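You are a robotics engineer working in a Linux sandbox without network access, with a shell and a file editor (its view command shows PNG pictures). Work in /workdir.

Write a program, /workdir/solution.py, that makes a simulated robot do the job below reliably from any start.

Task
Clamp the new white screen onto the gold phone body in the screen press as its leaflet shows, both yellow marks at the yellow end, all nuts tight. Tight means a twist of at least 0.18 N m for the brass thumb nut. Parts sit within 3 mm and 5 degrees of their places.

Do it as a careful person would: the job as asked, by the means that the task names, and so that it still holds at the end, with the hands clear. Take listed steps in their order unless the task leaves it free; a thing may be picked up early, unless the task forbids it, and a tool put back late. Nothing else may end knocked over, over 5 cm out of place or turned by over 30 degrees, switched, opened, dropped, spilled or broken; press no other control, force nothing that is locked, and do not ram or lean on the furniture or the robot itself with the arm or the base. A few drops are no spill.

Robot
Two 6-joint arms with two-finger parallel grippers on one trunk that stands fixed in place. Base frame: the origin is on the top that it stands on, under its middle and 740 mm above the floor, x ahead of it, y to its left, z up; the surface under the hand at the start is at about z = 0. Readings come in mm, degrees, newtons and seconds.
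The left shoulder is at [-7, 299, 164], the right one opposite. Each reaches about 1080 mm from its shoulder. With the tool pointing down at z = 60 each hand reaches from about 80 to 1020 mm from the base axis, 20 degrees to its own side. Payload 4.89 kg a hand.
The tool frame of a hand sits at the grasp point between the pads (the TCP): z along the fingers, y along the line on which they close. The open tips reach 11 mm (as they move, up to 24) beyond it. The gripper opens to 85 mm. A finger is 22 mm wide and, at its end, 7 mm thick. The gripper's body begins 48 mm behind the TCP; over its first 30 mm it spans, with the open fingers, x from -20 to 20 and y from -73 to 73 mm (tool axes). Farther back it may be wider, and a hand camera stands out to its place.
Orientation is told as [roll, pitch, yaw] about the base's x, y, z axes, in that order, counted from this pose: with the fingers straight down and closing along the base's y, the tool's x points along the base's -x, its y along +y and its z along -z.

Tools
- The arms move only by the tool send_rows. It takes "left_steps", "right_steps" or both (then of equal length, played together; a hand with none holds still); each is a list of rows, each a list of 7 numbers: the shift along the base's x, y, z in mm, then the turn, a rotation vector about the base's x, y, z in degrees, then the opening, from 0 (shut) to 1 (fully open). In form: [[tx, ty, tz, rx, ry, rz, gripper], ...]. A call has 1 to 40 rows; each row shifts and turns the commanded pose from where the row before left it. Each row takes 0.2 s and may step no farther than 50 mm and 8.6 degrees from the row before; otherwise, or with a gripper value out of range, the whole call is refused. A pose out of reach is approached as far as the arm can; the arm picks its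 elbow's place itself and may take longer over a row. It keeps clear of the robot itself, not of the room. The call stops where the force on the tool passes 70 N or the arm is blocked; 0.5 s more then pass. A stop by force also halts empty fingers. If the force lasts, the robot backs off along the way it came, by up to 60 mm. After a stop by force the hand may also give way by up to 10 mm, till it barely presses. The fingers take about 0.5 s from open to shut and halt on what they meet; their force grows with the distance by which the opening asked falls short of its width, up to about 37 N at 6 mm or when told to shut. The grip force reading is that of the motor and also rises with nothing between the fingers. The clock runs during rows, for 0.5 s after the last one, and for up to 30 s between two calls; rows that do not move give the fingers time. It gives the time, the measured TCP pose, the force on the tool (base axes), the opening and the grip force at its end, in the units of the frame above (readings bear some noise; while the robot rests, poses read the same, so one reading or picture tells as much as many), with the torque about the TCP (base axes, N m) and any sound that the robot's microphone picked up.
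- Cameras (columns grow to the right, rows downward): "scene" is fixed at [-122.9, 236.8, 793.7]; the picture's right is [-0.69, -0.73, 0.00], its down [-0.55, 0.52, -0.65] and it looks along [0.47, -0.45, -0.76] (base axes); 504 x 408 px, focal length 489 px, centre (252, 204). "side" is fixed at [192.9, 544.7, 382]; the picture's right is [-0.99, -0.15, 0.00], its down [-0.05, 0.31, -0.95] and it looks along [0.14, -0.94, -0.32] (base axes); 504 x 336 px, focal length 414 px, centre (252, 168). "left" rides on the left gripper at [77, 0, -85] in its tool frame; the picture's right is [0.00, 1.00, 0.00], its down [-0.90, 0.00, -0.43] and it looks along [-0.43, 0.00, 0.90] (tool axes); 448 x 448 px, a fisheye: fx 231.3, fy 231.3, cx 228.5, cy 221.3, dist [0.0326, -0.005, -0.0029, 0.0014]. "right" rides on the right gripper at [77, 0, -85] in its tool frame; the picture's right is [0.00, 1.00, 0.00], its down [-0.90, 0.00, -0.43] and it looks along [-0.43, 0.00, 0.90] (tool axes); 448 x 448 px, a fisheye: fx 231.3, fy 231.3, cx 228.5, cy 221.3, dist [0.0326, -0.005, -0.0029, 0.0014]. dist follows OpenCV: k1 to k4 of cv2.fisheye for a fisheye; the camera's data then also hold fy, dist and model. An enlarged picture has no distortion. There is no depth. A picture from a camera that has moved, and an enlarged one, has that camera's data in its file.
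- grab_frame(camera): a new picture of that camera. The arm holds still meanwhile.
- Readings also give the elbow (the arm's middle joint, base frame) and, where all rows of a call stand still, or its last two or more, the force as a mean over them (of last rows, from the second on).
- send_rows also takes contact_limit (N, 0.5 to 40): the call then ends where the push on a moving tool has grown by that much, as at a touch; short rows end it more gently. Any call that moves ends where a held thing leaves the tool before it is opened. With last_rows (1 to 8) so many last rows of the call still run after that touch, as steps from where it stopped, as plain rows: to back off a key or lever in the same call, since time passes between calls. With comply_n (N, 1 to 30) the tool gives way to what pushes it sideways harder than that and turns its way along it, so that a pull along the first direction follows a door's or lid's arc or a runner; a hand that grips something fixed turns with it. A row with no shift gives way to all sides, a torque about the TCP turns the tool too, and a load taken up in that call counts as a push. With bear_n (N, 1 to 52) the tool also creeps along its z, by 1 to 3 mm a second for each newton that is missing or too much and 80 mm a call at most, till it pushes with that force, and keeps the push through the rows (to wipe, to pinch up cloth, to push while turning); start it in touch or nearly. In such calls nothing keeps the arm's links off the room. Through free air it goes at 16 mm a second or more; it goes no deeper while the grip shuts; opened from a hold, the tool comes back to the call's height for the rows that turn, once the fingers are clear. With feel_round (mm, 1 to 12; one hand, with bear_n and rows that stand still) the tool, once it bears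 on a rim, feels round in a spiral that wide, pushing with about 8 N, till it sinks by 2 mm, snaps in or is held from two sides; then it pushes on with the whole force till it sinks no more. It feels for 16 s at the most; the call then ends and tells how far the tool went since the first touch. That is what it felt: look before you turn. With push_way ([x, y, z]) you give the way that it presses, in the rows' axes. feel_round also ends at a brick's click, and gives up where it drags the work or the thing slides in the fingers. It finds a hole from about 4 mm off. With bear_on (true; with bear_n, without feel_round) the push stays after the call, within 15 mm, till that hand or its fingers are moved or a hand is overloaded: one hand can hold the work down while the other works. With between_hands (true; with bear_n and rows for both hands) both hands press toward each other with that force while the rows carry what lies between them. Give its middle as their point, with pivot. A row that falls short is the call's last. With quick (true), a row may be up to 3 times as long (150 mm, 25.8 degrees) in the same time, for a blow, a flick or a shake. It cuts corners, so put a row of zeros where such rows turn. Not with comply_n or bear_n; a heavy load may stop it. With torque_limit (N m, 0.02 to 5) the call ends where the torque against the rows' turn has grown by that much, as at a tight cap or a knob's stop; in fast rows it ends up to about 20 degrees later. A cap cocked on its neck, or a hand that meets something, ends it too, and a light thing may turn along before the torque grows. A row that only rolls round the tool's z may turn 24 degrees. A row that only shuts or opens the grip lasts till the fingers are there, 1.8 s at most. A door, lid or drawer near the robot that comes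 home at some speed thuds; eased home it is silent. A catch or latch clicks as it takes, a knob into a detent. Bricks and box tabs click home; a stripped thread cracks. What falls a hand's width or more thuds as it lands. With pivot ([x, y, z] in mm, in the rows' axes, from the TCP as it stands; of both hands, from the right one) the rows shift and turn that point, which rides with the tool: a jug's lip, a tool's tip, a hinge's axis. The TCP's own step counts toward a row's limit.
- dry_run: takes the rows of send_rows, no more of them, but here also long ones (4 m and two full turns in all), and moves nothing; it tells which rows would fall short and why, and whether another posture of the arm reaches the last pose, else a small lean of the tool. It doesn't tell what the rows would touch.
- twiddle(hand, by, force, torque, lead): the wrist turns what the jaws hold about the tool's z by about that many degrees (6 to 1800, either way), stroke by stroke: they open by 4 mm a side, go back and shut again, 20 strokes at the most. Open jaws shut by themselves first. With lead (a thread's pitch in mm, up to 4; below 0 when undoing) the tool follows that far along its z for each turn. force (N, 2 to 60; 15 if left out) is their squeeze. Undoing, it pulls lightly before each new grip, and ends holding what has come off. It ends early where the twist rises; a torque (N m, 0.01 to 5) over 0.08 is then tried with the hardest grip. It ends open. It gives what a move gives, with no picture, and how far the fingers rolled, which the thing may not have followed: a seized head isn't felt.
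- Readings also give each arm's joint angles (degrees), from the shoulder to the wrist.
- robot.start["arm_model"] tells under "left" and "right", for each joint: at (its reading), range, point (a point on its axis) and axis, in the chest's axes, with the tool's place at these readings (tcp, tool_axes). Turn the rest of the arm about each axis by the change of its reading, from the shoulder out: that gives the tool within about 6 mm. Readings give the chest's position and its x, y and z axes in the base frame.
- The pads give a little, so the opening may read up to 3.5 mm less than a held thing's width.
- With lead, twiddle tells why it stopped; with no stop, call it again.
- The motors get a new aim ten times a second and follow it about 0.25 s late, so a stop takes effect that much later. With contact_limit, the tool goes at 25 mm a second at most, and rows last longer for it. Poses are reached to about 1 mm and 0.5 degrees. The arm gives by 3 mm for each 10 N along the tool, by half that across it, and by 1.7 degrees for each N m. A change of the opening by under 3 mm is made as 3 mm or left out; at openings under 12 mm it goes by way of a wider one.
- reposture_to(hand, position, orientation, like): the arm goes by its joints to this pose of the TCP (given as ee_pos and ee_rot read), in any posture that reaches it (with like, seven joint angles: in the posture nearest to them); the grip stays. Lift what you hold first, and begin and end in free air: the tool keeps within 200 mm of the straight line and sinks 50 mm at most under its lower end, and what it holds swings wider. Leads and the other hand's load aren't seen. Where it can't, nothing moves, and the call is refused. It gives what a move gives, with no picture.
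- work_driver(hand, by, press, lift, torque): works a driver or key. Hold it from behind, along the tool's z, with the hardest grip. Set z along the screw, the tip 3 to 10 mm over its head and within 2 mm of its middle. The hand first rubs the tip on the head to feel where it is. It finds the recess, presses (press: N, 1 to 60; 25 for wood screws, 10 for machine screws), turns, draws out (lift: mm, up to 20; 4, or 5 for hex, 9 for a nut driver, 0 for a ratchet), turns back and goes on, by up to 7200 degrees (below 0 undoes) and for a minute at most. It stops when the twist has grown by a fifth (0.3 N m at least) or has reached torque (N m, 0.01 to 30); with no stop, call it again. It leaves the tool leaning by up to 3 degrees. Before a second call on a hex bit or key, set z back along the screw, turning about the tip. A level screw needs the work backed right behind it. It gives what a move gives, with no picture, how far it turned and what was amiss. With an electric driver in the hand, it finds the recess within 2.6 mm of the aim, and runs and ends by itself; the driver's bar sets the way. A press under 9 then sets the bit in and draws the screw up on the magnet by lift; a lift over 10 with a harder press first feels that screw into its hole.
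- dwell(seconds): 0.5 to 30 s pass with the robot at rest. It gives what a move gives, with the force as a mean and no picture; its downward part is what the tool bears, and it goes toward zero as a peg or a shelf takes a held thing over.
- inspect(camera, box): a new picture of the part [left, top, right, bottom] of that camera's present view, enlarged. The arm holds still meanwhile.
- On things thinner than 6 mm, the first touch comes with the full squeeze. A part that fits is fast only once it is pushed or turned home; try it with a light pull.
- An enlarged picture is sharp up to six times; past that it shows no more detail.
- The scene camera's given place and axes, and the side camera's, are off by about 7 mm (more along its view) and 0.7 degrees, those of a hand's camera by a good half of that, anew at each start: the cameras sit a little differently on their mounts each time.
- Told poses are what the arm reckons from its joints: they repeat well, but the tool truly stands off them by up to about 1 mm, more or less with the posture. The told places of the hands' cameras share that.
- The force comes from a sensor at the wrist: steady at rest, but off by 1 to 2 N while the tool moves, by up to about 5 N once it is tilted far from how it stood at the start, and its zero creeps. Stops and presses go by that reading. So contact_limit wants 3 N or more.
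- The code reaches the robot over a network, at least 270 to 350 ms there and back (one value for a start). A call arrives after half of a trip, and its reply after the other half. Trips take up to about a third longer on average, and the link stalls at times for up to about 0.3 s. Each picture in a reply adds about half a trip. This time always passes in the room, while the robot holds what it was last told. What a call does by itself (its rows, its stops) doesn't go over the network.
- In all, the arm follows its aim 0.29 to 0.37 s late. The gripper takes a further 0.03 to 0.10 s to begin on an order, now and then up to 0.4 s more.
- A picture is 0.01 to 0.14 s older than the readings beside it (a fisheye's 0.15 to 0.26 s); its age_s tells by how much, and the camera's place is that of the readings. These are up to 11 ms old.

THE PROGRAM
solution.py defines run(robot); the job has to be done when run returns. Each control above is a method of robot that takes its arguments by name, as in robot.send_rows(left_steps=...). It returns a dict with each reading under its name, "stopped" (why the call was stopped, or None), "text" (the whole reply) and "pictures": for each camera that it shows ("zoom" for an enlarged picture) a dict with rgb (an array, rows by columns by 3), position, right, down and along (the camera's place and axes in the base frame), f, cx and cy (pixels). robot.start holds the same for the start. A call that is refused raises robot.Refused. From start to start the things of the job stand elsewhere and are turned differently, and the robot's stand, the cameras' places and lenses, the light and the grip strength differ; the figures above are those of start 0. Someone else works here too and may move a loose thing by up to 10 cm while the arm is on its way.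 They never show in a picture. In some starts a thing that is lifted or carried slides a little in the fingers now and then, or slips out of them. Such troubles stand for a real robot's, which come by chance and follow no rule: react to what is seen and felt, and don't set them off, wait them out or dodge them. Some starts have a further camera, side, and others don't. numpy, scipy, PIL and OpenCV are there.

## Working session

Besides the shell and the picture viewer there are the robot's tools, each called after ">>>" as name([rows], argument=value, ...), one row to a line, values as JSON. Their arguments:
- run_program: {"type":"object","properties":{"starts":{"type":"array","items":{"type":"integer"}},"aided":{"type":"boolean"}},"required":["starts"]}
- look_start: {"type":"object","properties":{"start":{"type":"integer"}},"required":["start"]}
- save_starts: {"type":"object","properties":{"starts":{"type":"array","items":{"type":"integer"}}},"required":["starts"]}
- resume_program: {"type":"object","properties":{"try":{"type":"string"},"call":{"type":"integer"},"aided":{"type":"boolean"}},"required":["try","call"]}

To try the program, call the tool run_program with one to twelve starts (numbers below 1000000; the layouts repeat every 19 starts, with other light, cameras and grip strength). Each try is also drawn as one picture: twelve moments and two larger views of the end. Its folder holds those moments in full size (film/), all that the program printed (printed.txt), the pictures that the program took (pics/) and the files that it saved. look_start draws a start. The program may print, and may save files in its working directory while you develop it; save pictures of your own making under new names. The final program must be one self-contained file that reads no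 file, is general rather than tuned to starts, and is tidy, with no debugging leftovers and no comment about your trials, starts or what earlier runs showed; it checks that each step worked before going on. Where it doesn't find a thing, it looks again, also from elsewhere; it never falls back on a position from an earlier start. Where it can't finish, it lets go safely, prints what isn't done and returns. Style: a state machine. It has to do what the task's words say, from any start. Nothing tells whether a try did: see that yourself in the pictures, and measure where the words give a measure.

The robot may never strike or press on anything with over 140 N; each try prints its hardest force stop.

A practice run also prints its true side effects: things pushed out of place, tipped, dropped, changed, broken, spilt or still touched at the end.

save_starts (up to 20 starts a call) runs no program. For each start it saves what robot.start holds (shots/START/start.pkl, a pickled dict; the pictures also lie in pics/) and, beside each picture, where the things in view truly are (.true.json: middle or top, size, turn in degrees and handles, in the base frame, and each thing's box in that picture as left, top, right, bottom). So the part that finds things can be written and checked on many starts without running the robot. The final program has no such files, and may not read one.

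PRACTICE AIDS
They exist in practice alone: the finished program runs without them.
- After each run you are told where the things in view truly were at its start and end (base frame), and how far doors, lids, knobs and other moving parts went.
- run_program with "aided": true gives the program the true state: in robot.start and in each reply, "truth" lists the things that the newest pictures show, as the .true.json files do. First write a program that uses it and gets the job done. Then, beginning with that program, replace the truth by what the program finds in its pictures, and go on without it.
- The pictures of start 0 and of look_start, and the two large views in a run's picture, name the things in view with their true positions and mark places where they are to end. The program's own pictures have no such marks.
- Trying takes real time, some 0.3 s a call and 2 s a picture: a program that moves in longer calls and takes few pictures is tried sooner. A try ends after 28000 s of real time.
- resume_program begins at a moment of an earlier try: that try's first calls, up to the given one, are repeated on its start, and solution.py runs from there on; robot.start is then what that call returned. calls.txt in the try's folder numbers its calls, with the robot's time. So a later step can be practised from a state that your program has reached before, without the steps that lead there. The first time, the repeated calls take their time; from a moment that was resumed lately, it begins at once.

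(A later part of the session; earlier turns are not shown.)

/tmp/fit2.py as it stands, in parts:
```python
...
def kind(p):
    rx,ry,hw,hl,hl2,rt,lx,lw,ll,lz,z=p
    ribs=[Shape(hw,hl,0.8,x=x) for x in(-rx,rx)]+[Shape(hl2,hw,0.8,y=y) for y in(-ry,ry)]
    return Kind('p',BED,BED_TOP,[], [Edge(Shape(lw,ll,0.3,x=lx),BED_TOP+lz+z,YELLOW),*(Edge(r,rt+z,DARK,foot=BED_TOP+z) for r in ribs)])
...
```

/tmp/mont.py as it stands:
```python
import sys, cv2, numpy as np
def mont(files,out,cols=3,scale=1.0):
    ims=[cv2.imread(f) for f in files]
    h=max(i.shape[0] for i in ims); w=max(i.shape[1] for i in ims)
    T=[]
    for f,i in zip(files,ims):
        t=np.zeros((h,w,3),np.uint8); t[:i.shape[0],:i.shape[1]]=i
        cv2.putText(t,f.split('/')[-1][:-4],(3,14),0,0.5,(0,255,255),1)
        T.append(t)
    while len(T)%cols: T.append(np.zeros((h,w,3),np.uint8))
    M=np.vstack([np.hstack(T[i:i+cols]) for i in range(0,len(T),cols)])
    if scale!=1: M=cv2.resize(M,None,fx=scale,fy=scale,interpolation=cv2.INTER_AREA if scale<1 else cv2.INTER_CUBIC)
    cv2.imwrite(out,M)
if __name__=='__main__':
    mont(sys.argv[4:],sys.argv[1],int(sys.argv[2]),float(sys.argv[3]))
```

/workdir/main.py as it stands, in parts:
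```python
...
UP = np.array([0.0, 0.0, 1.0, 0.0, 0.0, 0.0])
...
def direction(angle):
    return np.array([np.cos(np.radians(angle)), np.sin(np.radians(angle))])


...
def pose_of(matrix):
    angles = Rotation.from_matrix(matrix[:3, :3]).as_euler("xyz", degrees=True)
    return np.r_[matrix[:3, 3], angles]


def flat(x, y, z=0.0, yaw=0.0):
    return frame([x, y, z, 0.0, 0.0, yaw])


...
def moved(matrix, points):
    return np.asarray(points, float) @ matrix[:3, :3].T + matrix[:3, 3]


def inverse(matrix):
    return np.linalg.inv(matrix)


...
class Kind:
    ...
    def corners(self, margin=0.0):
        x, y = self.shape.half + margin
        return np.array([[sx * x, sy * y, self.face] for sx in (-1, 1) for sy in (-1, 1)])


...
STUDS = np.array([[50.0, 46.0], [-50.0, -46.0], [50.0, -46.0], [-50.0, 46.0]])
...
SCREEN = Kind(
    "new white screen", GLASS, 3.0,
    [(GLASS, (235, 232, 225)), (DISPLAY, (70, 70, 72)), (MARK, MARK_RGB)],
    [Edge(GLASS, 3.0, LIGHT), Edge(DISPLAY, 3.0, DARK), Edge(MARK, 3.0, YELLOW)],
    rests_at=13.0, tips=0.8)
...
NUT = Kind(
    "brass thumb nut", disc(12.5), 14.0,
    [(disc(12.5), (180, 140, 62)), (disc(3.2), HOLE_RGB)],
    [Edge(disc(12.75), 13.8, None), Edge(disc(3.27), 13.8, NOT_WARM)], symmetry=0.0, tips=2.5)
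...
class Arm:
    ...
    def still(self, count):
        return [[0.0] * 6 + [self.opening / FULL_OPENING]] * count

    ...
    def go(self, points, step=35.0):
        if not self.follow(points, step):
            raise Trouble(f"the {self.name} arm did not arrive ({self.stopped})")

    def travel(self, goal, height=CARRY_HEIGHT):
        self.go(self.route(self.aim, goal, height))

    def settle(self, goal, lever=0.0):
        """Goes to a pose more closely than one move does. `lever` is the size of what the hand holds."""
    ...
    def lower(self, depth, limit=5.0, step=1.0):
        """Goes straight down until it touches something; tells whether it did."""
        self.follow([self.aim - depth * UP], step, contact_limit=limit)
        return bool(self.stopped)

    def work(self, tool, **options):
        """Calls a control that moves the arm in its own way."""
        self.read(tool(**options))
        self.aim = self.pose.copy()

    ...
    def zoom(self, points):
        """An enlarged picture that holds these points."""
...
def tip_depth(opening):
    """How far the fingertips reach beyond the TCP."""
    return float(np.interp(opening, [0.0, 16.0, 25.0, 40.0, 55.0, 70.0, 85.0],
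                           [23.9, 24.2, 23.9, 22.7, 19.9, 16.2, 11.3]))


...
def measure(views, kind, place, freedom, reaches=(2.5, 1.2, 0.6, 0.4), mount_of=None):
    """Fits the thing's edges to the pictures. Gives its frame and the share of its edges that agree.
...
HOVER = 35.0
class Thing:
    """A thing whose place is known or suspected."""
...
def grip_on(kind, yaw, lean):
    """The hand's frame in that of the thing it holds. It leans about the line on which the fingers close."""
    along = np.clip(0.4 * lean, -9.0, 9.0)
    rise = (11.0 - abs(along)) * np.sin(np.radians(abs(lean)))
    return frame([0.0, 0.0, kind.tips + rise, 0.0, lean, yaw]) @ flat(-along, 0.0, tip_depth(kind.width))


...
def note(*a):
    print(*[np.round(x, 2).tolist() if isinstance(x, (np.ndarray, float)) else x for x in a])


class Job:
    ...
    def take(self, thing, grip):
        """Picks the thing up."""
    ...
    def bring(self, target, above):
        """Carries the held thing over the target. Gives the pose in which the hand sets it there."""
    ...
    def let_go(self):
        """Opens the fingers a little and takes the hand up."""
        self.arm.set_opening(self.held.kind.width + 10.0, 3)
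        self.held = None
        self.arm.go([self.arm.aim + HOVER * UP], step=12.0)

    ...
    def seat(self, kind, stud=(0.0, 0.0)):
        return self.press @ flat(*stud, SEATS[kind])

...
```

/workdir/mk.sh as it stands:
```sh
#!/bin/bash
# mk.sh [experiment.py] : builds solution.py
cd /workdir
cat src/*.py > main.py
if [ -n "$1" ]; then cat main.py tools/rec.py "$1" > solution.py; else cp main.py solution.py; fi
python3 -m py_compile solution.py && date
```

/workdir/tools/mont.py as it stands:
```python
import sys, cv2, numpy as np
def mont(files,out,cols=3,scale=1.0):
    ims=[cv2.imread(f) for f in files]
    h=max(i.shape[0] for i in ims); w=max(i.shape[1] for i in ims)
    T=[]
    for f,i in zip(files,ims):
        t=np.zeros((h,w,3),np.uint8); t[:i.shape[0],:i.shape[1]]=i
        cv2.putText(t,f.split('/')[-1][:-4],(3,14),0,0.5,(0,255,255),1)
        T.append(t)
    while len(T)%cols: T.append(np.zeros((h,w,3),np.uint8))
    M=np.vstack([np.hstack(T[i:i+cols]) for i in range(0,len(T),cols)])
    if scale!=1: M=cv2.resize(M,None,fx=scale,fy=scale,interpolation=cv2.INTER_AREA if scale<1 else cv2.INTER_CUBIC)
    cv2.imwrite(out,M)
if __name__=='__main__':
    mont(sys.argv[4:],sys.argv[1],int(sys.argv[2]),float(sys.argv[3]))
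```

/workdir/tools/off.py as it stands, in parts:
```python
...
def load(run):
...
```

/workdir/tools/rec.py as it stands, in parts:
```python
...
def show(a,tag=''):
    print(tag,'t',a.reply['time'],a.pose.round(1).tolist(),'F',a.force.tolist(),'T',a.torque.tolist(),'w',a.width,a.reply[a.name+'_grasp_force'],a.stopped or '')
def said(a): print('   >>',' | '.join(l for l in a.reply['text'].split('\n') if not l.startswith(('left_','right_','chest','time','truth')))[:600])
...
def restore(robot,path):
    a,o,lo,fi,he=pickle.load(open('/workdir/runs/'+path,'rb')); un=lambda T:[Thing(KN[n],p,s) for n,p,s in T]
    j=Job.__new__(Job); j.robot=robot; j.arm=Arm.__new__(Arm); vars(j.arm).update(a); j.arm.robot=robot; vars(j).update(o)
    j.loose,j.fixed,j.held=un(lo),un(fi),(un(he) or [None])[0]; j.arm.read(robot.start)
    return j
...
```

```bash
cd /workdir && cat > tools/calls.py <<'E'
import pickle,sys,numpy as np
st,log=pickle.load(open(f'/workdir/runs/{sys.argv[1]}/log.pkl','rb'))
a,b=int(sys.argv[2]),int(sys.argv[3])
for i,(n,k,o) in enumerate(log):
    if a<=i+1<=b:
        kk={x:(len(v) if 'steps' in x else v) for x,v in k.items()}
        if 'right_ee_pos' in o: print(i+1,o['time'],n[:5],*kk.values(),o['right_ee_pos'],o['right_ee_rot'],'F',o['right_ft_force'],'T',o['right_wrist_torque'],o['right_width'],o['right_grasp_force'],(o['stopped'] or '')[:70],o.get('sound',''))
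        else: print(i+1,n,*kk.values())
E
python3 tools/calls.py 013_start0 84 96; python3 tools/calls.py 013_start0 147 152; python3 - <<'E'
import pickle
st,log=pickle.load(open('/workdir/runs/013_start0/log.pkl','rb'))
o=log[-2][2]; print([k for k in o]); print(o['text'][-700:])
E
python3 tools/mont.py pics/m.png 4 1 $(ls runs/013_start0/pics/*zoom.png | tail -12 | sed -n '1,2p;5,7p;10,12p')
```

```text
84 338.0 send_ 2 [197.8, -284.4, 30.3] [0.1, 15.1, 25.1] F [-0.7, -0.8, 0.7] T [0.11, -0.11, 0.02] 29.1 0.1  
85 339.3 send_ 2 [197.8, -284.4, 30.4] [0.1, 15.1, 25.1] F [-0.7, -1.1, 0.8] T [0.16, -0.12, 0.0] 29.1 0.0  
86 341.3 send_ 3 [197.9, -284.4, 30.4] [0.1, 15.1, 25.1] F [-0.6, -0.8, 0.5] T [0.11, -0.09, 0.0] 16.1 17.5  
87 343.1 send_ 4 [197.7, -284.3, 66.2] [0.1, 15.1, 25.1] F [-0.8, -1.0, 0.3] T [0.14, -0.11, -0.01] 16.1 17.7  
88 346.6 send_ 13 [407.5, -85.9, 100.6] [0.1, 15.4, 29.8] F [-0.3, -0.4, -0.3] T [0.06, -0.02, 0.02] 16.1 17.3  
89 inspect right [183, 234, 276, 327]
90 348.8 send_ 3 [407.9, -86.1, 87.1] [0.1, 15.3, 29.8] F [-0.7, -0.4, 1.4] T [0.09, -0.13, 0.03] 16.1 17.2  
91 350.1 send_ 2 [407.0, -85.5, 86.7] [0.2, 14.9, 30.4] F [-0.7, -0.8, 0.6] T [0.13, -0.11, 0.0] 16.1 17.3  
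92 351.6 send_ 20 5.0 [407.0, -85.7, 86.1] [0.2, 14.9, 30.4] F [-1.1, -1.0, 0.1] T [0.12, -0.12, 0.0] 16.1 17.8 stopped in row 3 (right hand): the force on the tool changed by as muc 
93 353.4 send_ 3 [407.0, -85.7, 86.2] [0.2, 14.9, 30.4] F [-0.6, -1.1, 0.5] T [0.18, -0.1, -0.02] 26.0 0.0  
94 355.3 send_ 4 [406.9, -85.7, 121.5] [0.2, 14.9, 30.3] F [-0.5, -0.6, 0.9] T [0.11, -0.09, -0.01] 26.0 0.1  
95 inspect right [191, 211, 265, 285]
96 359.9 send_ 15 [183.5, -192.1, 310.2] [0.1, 20.1, 61.7] F [0.4, -0.4, 0.5] T [0.09, 0.06, -0.04] 26.0 0.1  
147 443.8 send_ 3 [407.5, 7.0, 85.1] [-0.1, 0.1, 30.7] F [-0.4, 0.4, 1.2] T [-0.02, -0.09, 0.02] 25.1 32.4  
148 445.2 send_ 2 [407.4, 6.9, 84.9] [-0.1, 0.2, 30.7] F [-0.9, 0.0, 0.6] T [-0.02, -0.09, 0.02] 25.1 32.3  
149 446.5 send_ 2 [407.4, 6.8, 84.8] [-0.1, 0.2, 30.7] F [-0.9, 0.2, 0.6] T [-0.07, -0.09, 0.02] 25.1 32.1  
150 448.4 send_ 26 5.0 [406.9, 6.2, 82.2] [-0.2, 0.3, 30.7] F [-2.3, -1.2, 1.5] T [-0.21, -0.11, 0.03] 25.1 31.6 stopped in row 5 (right hand): the force on the tool changed by as muc 
151 478.3 twidd right 360 1.0 0.06 [406.9, 6.2, 80.9] [-0.6, 0.1, 30.0] F [-0.2, -0.6, 0.5] T [0.09, -0.02, 0.01] 38.1 0.1  
152 inspect right [150, 188, 295, 333]
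['stopped', 'text', 'time', 'left_ee_pos', 'left_ee_rot', 'left_ft_force', 'left_mean force', 'left_wrist_torque', 'left_width', 'left_grasp_force', 'left_joint angles', 'left_elbow', 'right_ee_pos', 'right_ee_rot', 'right_ft_force', 'right_mean force', 'right_wrist_torque', 'right_width', 'right_grasp_force', 'right_joint angles', 'right_elbow', 'chest position', 'chest axes', 'fingers rolled', 'strokes', 'truth', 'pictures']
, 0.1]
left_ft_force: [0.4, -0.5, 0.7]
left_mean force: [0.33, -0.29, 0.71]
left_wrist_torque: [0.09, 0.06, 0.02]
left_width: 85.2
left_grasp_force: 0.1
left_joint angles: [-24.8, -24.0, 0.0, 103.8, 79.7, 90.1, -24.7]
left_elbow: [-94.0, 341.1, 551.8]
right_ee_pos: [406.9, 6.2, 80.9]
right_ee_rot: [-0.6, 0.1, 30.0]
right_ft_force: [-0.2, -0.6, 0.5]
right_mean force: [-0.16, -0.68, 0.41]
right_wrist_torque: [0.09, -0.02, 0.01]
right_width: 38.1
right_grasp_force: 0.1
right_joint angles: [37.0, 17.7, 0.0, 111.1, 128.6, 90.6, 7.0]
right_elbow: [159.0, -337.0, 569.1]
chest position: [0.2, 0.1, 163.9]
chest axes: [[1.0, 0.0, 0.0], [0.0, 1.0, 0.0], [0.0, 0.0, 1.0]]
fingers rolled: 360.0
strokes: 4
```

View /workdir/pics/m.png

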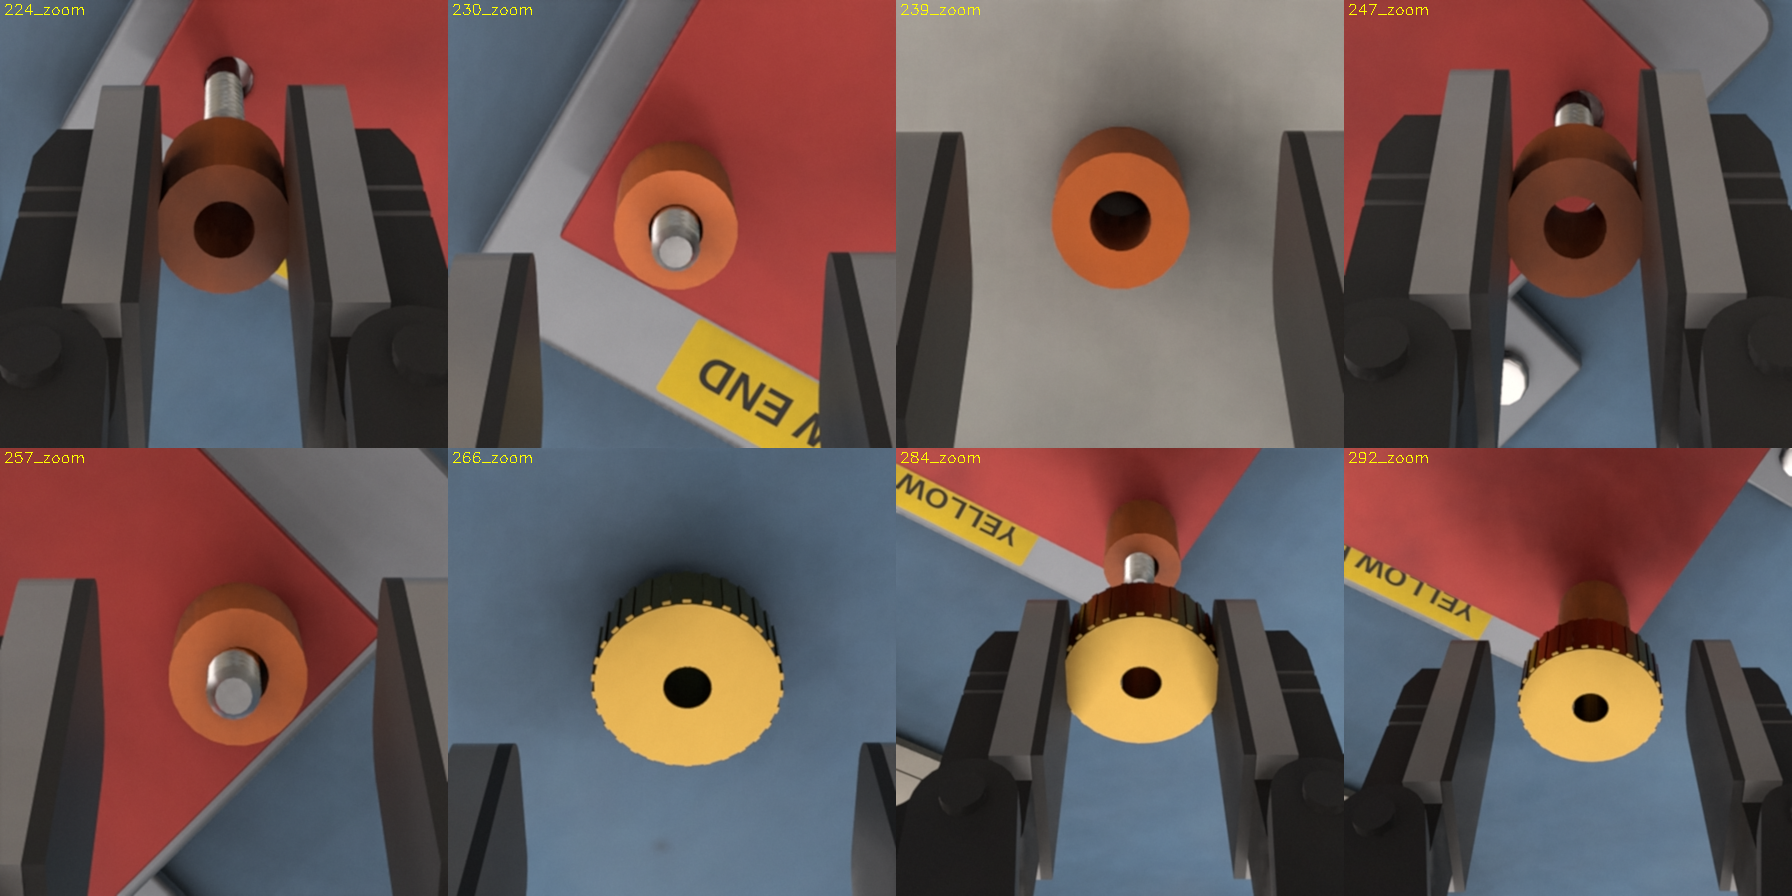

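```bash
cd /workdir && tail -3 runs/013_start0/calls.txt; cat > /tmp/e.py <<'E'
def exp(robot):
    j=restore(robot,'013_start0/cp_nut.pkl'); a=j.arm; a.aim=a.pose.copy(); a.opening=a.width
    target=j.seat(NUT,STUDS[0])
    def look(): 
        v=a.zoom(moved(target,NUT.corners(15)))
        g=target@flat(0,0,a.pose[2]-26.5-48-1.5,0); p,s=measure([v],NUT,g,[5,5,5,0,0,0]); note('nut',pose_of(inverse(target)@p),s)
    look()
    for k in range(3):
        a.work(robot.twiddle,hand='right',by=1800,lead=1.0,torque=0.06); show(a); said(a); look()
        if a.reply['fingers rolled']<1700: break
    for tq in (0.12,0.25,0.25):
        a.work(robot.twiddle,hand='right',by=900,lead=1.0,torque=tq); show(a); said(a); look()
E
./mk.sh /tmp/e.py
```

```text
247 448.4 s send_rows
248 478.3 s twiddle
249 478.6 s inspect
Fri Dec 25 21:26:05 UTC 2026
```

>>> resume_program(try="013_start0", call=248, aided=true)

```text
start 0: the program ran to its end; ended at 640 s after 9 calls; force stops 0; side effects: none; picture: runs/014_start0/film.png
truly, at the start (base frame, mm): gold phone body middle [184.0, -25.0, 4.0], turned 69.0 degrees; new white screen middle [262.0, -216.0, 15.0], turned -102.0 degrees; red pressure plate middle [445.0, -241.0, 17.0], turned -3.0 degrees; orange buffer middle [113.0, -260.0, 8.0], turned 50.0 degrees; orange buffer middle [301.0, -443.0, 8.0], turned -139.0 degrees; orange buffer middle [499.0, -448.0, 8.0], turned -133.0 degrees; orange buffer middle [198.0, -284.0, 8.0], turned -59.0 degrees; brass thumb nut middle [275.0, -348.0, 7.0], turned 87.0 degrees; brass thumb nut middle [371.0, -421.0, 7.0], turned 67.0 degrees; brass thumb nut middle [348.0, -336.0, 7.0], turned 21.0 degrees; brass thumb nut middle [427.0, -385.0, 7.0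], turned -118.0 degrees; screen press leaflet middle [619.0, -195.0, 133.0], turned -90.0 degrees; folded orange t-shirt middle [270.0, -712.0, 29.0], turned -89.0 degrees; folded orange t-shirt middle [277.0, -709.0, 9.0], turned -91.0 degrees; rear housing middle [356.0, 220.0, 14.0], turned -90.0 degrees; bar phone leaflet middle [620.0, 365.0, 133.0], turned -90.0 degrees
truly, at the end (base frame, mm): gold phone body middle [356.0, -39.0, 18.0], turned -90.0 degrees; new white screen middle [356.0, -39.0, 22.0], turned -90.0 degrees; red pressure plate middle [355.0, -39.0, 40.0], turned 90.0 degrees; orange buffer middle [306.0, 7.0, 40.0], turned 37.0 degrees; orange buffer middle [406.0, 7.0, 40.0], turned -64.0 degrees; orange buffer middle [306.0, -86.0, 40.0], turned -86.0 degrees; orange buffer middle [406.0, -86.0, 40.0], turned -52.0 degrees; brass thumb nut middle [275.0, -348.0, 7.0], turned 87.0 degrees; brass thumb nut middle [406.0, 6.0, 55.0], turned 105.0 degrees; brass thumb nut middle [348.0, -336.0, 7.0], turned 21.0 degrees; brass thumb nut middle [427.0, -385.0, 7.0], turned -118.0 degrees; rear housing middle [356.0, 220.0, 14.0], turned -90.0 degrees; screen rest middle [262.0, -216.0, 7.0], turned -102.0 degrees; screen press leaflet middle [619.0, -195.0, 133.0], turned -90.0 degrees; steel inner frame middle [416.0, 345.0, 4.0], turned -90.0 degrees; bar phone leaflet middle [620.0, 365.0, 133.0], turned -90.0 degrees
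nut [0.15, -0.32, 5.54, 0.0, 0.0, -0.0] 0.98
 t 546.6 [406.8, 6.3, 77.7, 0.0, -0.4, -109.5] F [0.1, 0.2, 0.1] T [-0.02, 0.04, 0.01] w 37.5 0.2 
   >> fingers rolled: 1040.0 | strokes: 7
nut [0.16, 0.08, 2.66, 0.0, 0.0, -0.0] 0.99
 t 612.6 [407.0, 6.6, 74.8, -0.9, 0.4, 66.2] F [-0.6, -0.4, 0.2] T [0.07, -0.07, 0.01] w 35.6 0.0 the twist at the wrist rose to the torque asked for
   >> fingers rolled: 768.0 | strokes: 7 | stopped: the twist at the wrist rose to the torque asked for
nut [0.23, -0.08, 0.56, 0.0, 0.0, -0.0] 0.96
 t 626.3 [407.0, 6.5, 75.0, -0.7, -0.2, 42.1] F [-0.6, -0.6, -0.2] T [0.1, -0.07, 0.01] w 37.5 0.1 the twist at the wrist rose to the torque asked for
   >> fingers rolled: 18.0 | strokes: 2 | stopped: the twist at the wrist rose to the torque asked for
nut [0.22, -0.06, 0.63, 0.0, 0.0, -0.0] 0.98
 t 639.1 [407.2, 6.4, 75.1, -0.2, -0.2, 37.6] F [-1.0, -0.3, -1.0] T [0.03, -0.13, 0.0] w 35.6 0.0 the twist at the wrist rose to the torque asked for
   >> fingers rolled: 0.0 | strokes: 2 | stopped: the twist at the wrist rose to the torque asked for
nut [0.14, -0.13, 0.67, 0.0, 0.0, -0.0] 0.96
```

```bash
cd /workdir && cat > /tmp/e.py <<'E'
def exp(robot):
    j=restore(robot,'011_start0/cp_screen.pkl'); a=j.arm; kind=SCREEN
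    B=j.press@flat(0.17,0.45,20)
    for dx,dy,dyaw in ((0,1.0,0),(1.2,0,0),(0,-.6,0),(-2,0,0),(0,0,1.0),(0,2,0),(0,0,0)):
        target=B@flat(dx,dy,0,dyaw)
        goal=j.bring(target,HOVER)
        a.settle(goal+2.4*UP,kind.radius)
        a.lower(4.2,4.0,0.5); note('asked',dx,dy,dyaw,'lowered',a.pose-goal)
        j.let_go()
        V=[]
        for yaw in (0,-90):
            a.travel(pose_of(j.press@flat(0,0,0,yaw)@flat(45,0,95)),95); V.append(a.zoom(moved(B,kind.corners(10))))
            p,s=measure(V[-1:],kind,target,[5]*6); note('     one view',pose_of(inverse(B)@p),s)
        p,s=measure(V,kind,target,[5]*6); note('     two views',pose_of(inverse(B)@p),s)
        print([(t['centre'],t['tilt'],t['foot_top_z']) for t in robot.truth if t['name']==kind.name])
        th=Thing(kind,p,2); j.loose.append(th)
        j.take(th,grip_on(kind,0,0))
E
./mk.sh /tmp/e.py
```

```text
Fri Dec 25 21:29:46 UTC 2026
```

>>> resume_program(try="011_start0", call=81, aided=true)

```text
start 0: the program ran to its end; ended at 199 s after 25 calls; force stops 0; side effects: press screen is still touched; picture: runs/015_start0/film.png
truly, at the start (base frame, mm): gold phone body middle [184.0, -25.0, 4.0], turned 69.0 degrees; new white screen middle [262.0, -216.0, 15.0], turned -102.0 degrees; red pressure plate middle [445.0, -241.0, 17.0], turned -3.0 degrees; orange buffer middle [113.0, -260.0, 8.0], turned 50.0 degrees; orange buffer middle [301.0, -443.0, 8.0], turned -139.0 degrees; orange buffer middle [499.0, -448.0, 8.0], turned -133.0 degrees; orange buffer middle [198.0, -284.0, 8.0], turned -59.0 degrees; brass thumb nut middle [275.0, -348.0, 7.0], turned 87.0 degrees; brass thumb nut middle [371.0, -421.0, 7.0], turned 67.0 degrees; brass thumb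 nut middle [348.0, -336.0, 7.0], turned 21.0 degrees; brass thumb nut middle [427.0, -385.0, 7.0], turned -118.0 degrees; screen press leaflet middle [619.0, -195.0, 133.0], turned -90.0 degrees; folded orange t-shirt middle [270.0, -712.0, 29.0], turned -89.0 degrees; folded orange t-shirt middle [277.0, -709.0, 9.0], turned -91.0 degrees; rear housing middle [356.0, 220.0, 14.0], turned -90.0 degrees; bar phone leaflet middle [620.0, 365.0, 133.0], turned -90.0 degrees
truly, at the end (base frame, mm): gold phone body middle [356.0, -39.0, 18.0], turned -90.0 degrees; new white screen middle [357.0, -38.0, 23.0], turned -90.0 degrees; red pressure plate middle [445.0, -241.0, 17.0], turned -3.0 degrees; orange buffer middle [113.0, -260.0, 8.0], turned 50.0 degrees; orange buffer middle [301.0, -443.0, 8.0], turned -139.0 degrees; orange buffer middle [499.0, -448.0, 8.0], turned -133.0 degrees; orange buffer middle [198.0, -284.0, 8.0], turned -59.0 degrees; brass thumb nut middle [275.0, -348.0, 7.0], turned 87.0 degrees; brass thumb nut middle [371.0, -421.0, 7.0], turned 67.0 degrees; brass thumb nut middle [348.0, -336.0, 7.0], turned 21.0 degrees; brass thumb nut middle [427.0, -385.0, 7.0], turned -118.0 degrees; screen rest middle [262.0, -216.0, 7.0], turned -102.0 degrees; rear housing middle [356.0, 220.0, 14.0], turned -90.0 degrees; screen press leaflet middle [619.0, -195.0, 133.0], turned -90.0 degrees; bar phone leaflet middle [620.0, 365.0, 133.0], turned -90.0 degrees; steel inner frame middle [416.0, 345.0, 4.0], turned -90.0 degrees
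  look new white screen [-0.01, 0.01, -0.02, -0.0, -0.0, 0.0] 1.0
  bring w 55.2 [-0.9, 0.1, -0.4]
asked 0 1.0 0 lowered [0.3, -0.33, 2.05, 0.26, 0.06, 0.02]
     one view [0.0, 0.46, -0.33, 0.16, -0.46, 0.01] 0.92
     one view [-0.35, 0.18, 0.04, 0.71, -0.44, 0.03] 0.94
     two views [-0.05, 0.27, 0.08, 1.03, 0.1, -0.02] 0.91
[([356.0, -39.0, 22.0], 0, [20.0, 24.0])]
  look new white screen [0.14, -0.08, -0.26, 0.11, -0.05, 0.07] 1.0
  take new white screen [357.8, -42.3, 44.9, 0.1, 0.0, -0.1] [-0.94, 2.75, -4.32, -0.1, 0.0, 0.21] w 46.5 4.1 [-1.0, -4.1, 2.0]
Traceback (most recent call last):
  File "solution.py", line 923, in run
    try: exp(r)
         ~~~^^^
  File "solution.py", line 942, in exp
    j.take(th,grip_on(kind,0,0))
    ~~~~~~^^^^^^^^^^^^^^^^^^^^^^
  File "solution.py", line 831, in take
    raise Trouble(f"the fingers missed the {kind.name}")
<run_path>.Trouble: the fingers missed the new white screen
```

```bash
cd /workdir && cut -c1-170 runs/015_start0/printed.txt | grep -v bring | head -48
```

```text
  look new white screen [-0.01, 0.01, -0.02, -0.0, -0.0, 0.0] 1.0
asked 0 1.0 0 lowered [0.3, -0.33, 2.05, 0.26, 0.06, 0.02]
     one view [0.0, 0.46, -0.33, 0.16, -0.46, 0.01] 0.92
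     one view [-0.35, 0.18, 0.04, 0.71, -0.44, 0.03] 0.94
     two views [-0.05, 0.27, 0.08, 1.03, 0.1, -0.02] 0.91
[([356.0, -39.0, 22.0], 0, [20.0, 24.0])]
  look new white screen [0.14, -0.08, -0.26, 0.11, -0.05, 0.07] 1.0
  take new white screen [357.8, -42.3, 44.9, 0.1, 0.0, -0.1] [-0.94, 2.75, -4.32, -0.1, 0.0, 0.21] w 46.5 4.1 [-1.0, -4.1, 2.0]
Traceback (most recent call last):
  File "solution.py", line 923, in run
    try: exp(r)
         ~~~^^^
  File "solution.py", line 942, in exp
    j.take(th,grip_on(kind,0,0))
    ~~~~~~^^^^^^^^^^^^^^^^^^^^^^
  File "solution.py", line 831, in take
    raise Trouble(f"the fingers missed the {kind.name}")
<run_path>.Trouble: the fingers missed the new white screen
```

```bash
cd /workdir && python3 - <<'E'
import pickle
st,log=pickle.load(open('/workdir/runs/011_start0/log.pkl','rb'))
print([(t['name'],t['centre'],t['tilt'],t['foot_top_z']) for t in log[-1][2]['truth'] if t['name'] in('new white screen','gold phone body')])
E
cat > /tmp/e.py <<'E'
def exp(robot):
    j=restore(robot,'011_start0/cp_screen.pkl'); a=j.arm; kind=SCREEN
    B=j.press@flat(0.17,0.45,20)
    def look(tag):
        V=[]
        for yaw,dx in ((0,45),(-90,0),(90,0)):
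            a.travel(pose_of(j.press@flat(0,0,0,yaw)@flat(dx,0,85)),85); V.append(a.zoom(moved(B,kind.corners(10))))
        p,s=measure(V,kind,B,[5]*6); note(tag,pose_of(inverse(B)@p),s,[(t['centre'],t['tilt'],t['foot_top_z']) for t in robot.truth if t['name']==kind.name]); return p
    target=B@flat(1.0,-1.2,0,0.5)
    goal=j.bring(target,HOVER)
    a.settle(goal+2.4*UP,kind.radius); note(a.pose-goal)
    j.let_go(); a.opening=0
    p=look('placed')
    for k in range(3):
        g=pose_of(B@flat(0,0,3+tip_depth(0)))
        a.travel(g+3*UP,85); a.lower(5,3.0,.5); note('touch',a.pose-g)
        ring=[np.zeros(2)]+[1.8*direction(t) for t in range(0,361,45)]+[np.zeros(2)]
        rows=[[*map(float,q-p_),0,0,0,0,0.] for p_,q in zip(ring,ring[1:])]
        a.work(robot.send_rows,right_steps=a.still(4)+rows+a.still(2),bear_n=4.0); note('rubbed',a.pose-g,a.force); said(a)
        a.go([a.aim+10*UP],step=5); look('after')
E
./mk.sh /tmp/e.py
```

```text
[('gold phone body', [356.0, -39.0, 18.0], 0, [14.0, 21.0]), ('new white screen', [356.0, -39.0, 22.0], 0, [20.0, 24.0])]
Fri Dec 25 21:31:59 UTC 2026
```

>>> resume_program(try="011_start0", call=81, aided=true)

```text
start 0: the program ran to its end; ended at 256 s after 43 calls; force stops 0; side effects: none; picture: runs/016_start0/film.png
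truly, at the start (base frame, mm): gold phone body middle [184.0, -25.0, 4.0], turned 69.0 degrees; new white screen middle [262.0, -216.0, 15.0], turned -102.0 degrees; red pressure plate middle [445.0, -241.0, 17.0], turned -3.0 degrees; orange buffer middle [113.0, -260.0, 8.0], turned 50.0 degrees; orange buffer middle [301.0, -443.0, 8.0], turned -139.0 degrees; orange buffer middle [499.0, -448.0, 8.0], turned -133.0 degrees; orange buffer middle [198.0, -284.0, 8.0], turned -59.0 degrees; brass thumb nut middle [275.0, -348.0, 7.0], turned 87.0 degrees; brass thumb nut middle [371.0, -421.0, 7.0], turned 67.0 degrees; brass thumb nut middle [348.0, -336.0, 7.0], turned 21.0 degrees; brass thumb nut middle [427.0, -385.0, 7.0], turned -118.0 degrees; screen press leaflet middle [619.0, -195.0, 133.0], turned -90.0 degrees; folded orange t-shirt middle [270.0, -712.0, 29.0], turned -89.0 degrees; folded orange t-shirt middle [277.0, -709.0, 9.0], turned -91.0 degrees; rear housing middle [356.0, 220.0, 14.0], turned -90.0 degrees; bar phone leaflet middle [620.0, 365.0, 133.0], turned -90.0 degrees
truly, at the end (base frame, mm): gold phone body middle [356.0, -40.0, 18.0], turned -90.0 degrees; new white screen middle [356.0, -40.0, 22.0], turned -90.0 degrees; red pressure plate middle [445.0, -241.0, 17.0], turned -3.0 degrees; orange buffer middle [113.0, -260.0, 8.0], turned 50.0 degrees; orange buffer middle [301.0, -443.0, 8.0], turned -139.0 degrees; orange buffer middle [499.0, -448.0, 8.0], turned -133.0 degrees; orange buffer middle [198.0, -284.0, 8.0], turned -59.0 degrees; brass thumb nut middle [275.0, -348.0, 7.0], turned 87.0 degrees; brass thumb nut middle [371.0, -421.0, 7.0], turned 67.0 degrees; brass thumb nut middle [348.0, -336.0, 7.0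], turned 21.0 degrees; brass thumb nut middle [427.0, -385.0, 7.0], turned -118.0 degrees; screen rest middle [262.0, -216.0, 7.0], turned -102.0 degrees; rear housing middle [356.0, 220.0, 14.0], turned -90.0 degrees; screen press leaflet middle [619.0, -195.0, 133.0], turned -90.0 degrees; bar phone leaflet middle [620.0, 365.0, 133.0], turned -90.0 degrees; steel inner frame middle [416.0, 345.0, 4.0], turned -90.0 degrees
  look new white screen [-0.01, 0.01, -0.02, -0.0, 0.0, 0.0] 1.0
  bring w 55.2 [-1.1, 0.2, -0.4]
[-0.1, -0.33, 2.45, 0.16, -0.04, 0.02]
placed [0.33, -1.41, 0.77, -1.4, 0.07, 0.43] 0.97 [([356.0, -41.0, 22.0], 1, [20.0, 25.0])]
touch [0.53, 0.28, 1.1, 0.0, -0.2, -0.06]
rubbed [1.03, -0.12, 0.6, 0.0, -0.2, -0.06] [-0.3, -0.3, 2.7]
   >> right joints allow a turn about the tool's z of: [140.0, -210.0]
after [0.74, -0.81, 0.24, 0.13, -0.33, 0.03] 0.8 [([357.0, -40.0, 22.0], 0, [20.0, 24.0])]
touch [0.03, 0.18, 0.3, -0.1, 0.1, 0.14]
rubbed [0.43, -0.52, 0.4, 0.0, 0.1, 0.14] [0.0, 0.4, 4.7]
   >> right joints allow a turn about the tool's z of: [140.0, -210.0]
after [0.43, -1.15, 0.21, -0.05, -0.05, -0.03] 0.94 [([357.0, -41.0, 22.0], 0, [20.0, 24.0])]
touch [0.03, 0.18, 0.5, 0.0, 0.2, -0.16]
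rubbed [0.43, -0.22, 0.4, -0.1, 0.2, -0.16] [0.3, -1.8, 2.9]
   >> right joints allow a turn about the tool's z of: [140.0, -210.0]
after [0.09, -0.56, -0.1, -0.16, -0.48, 0.06] 0.83 [([356.0, -40.0, 22.0], 0, [20.0, 24.0])]
```

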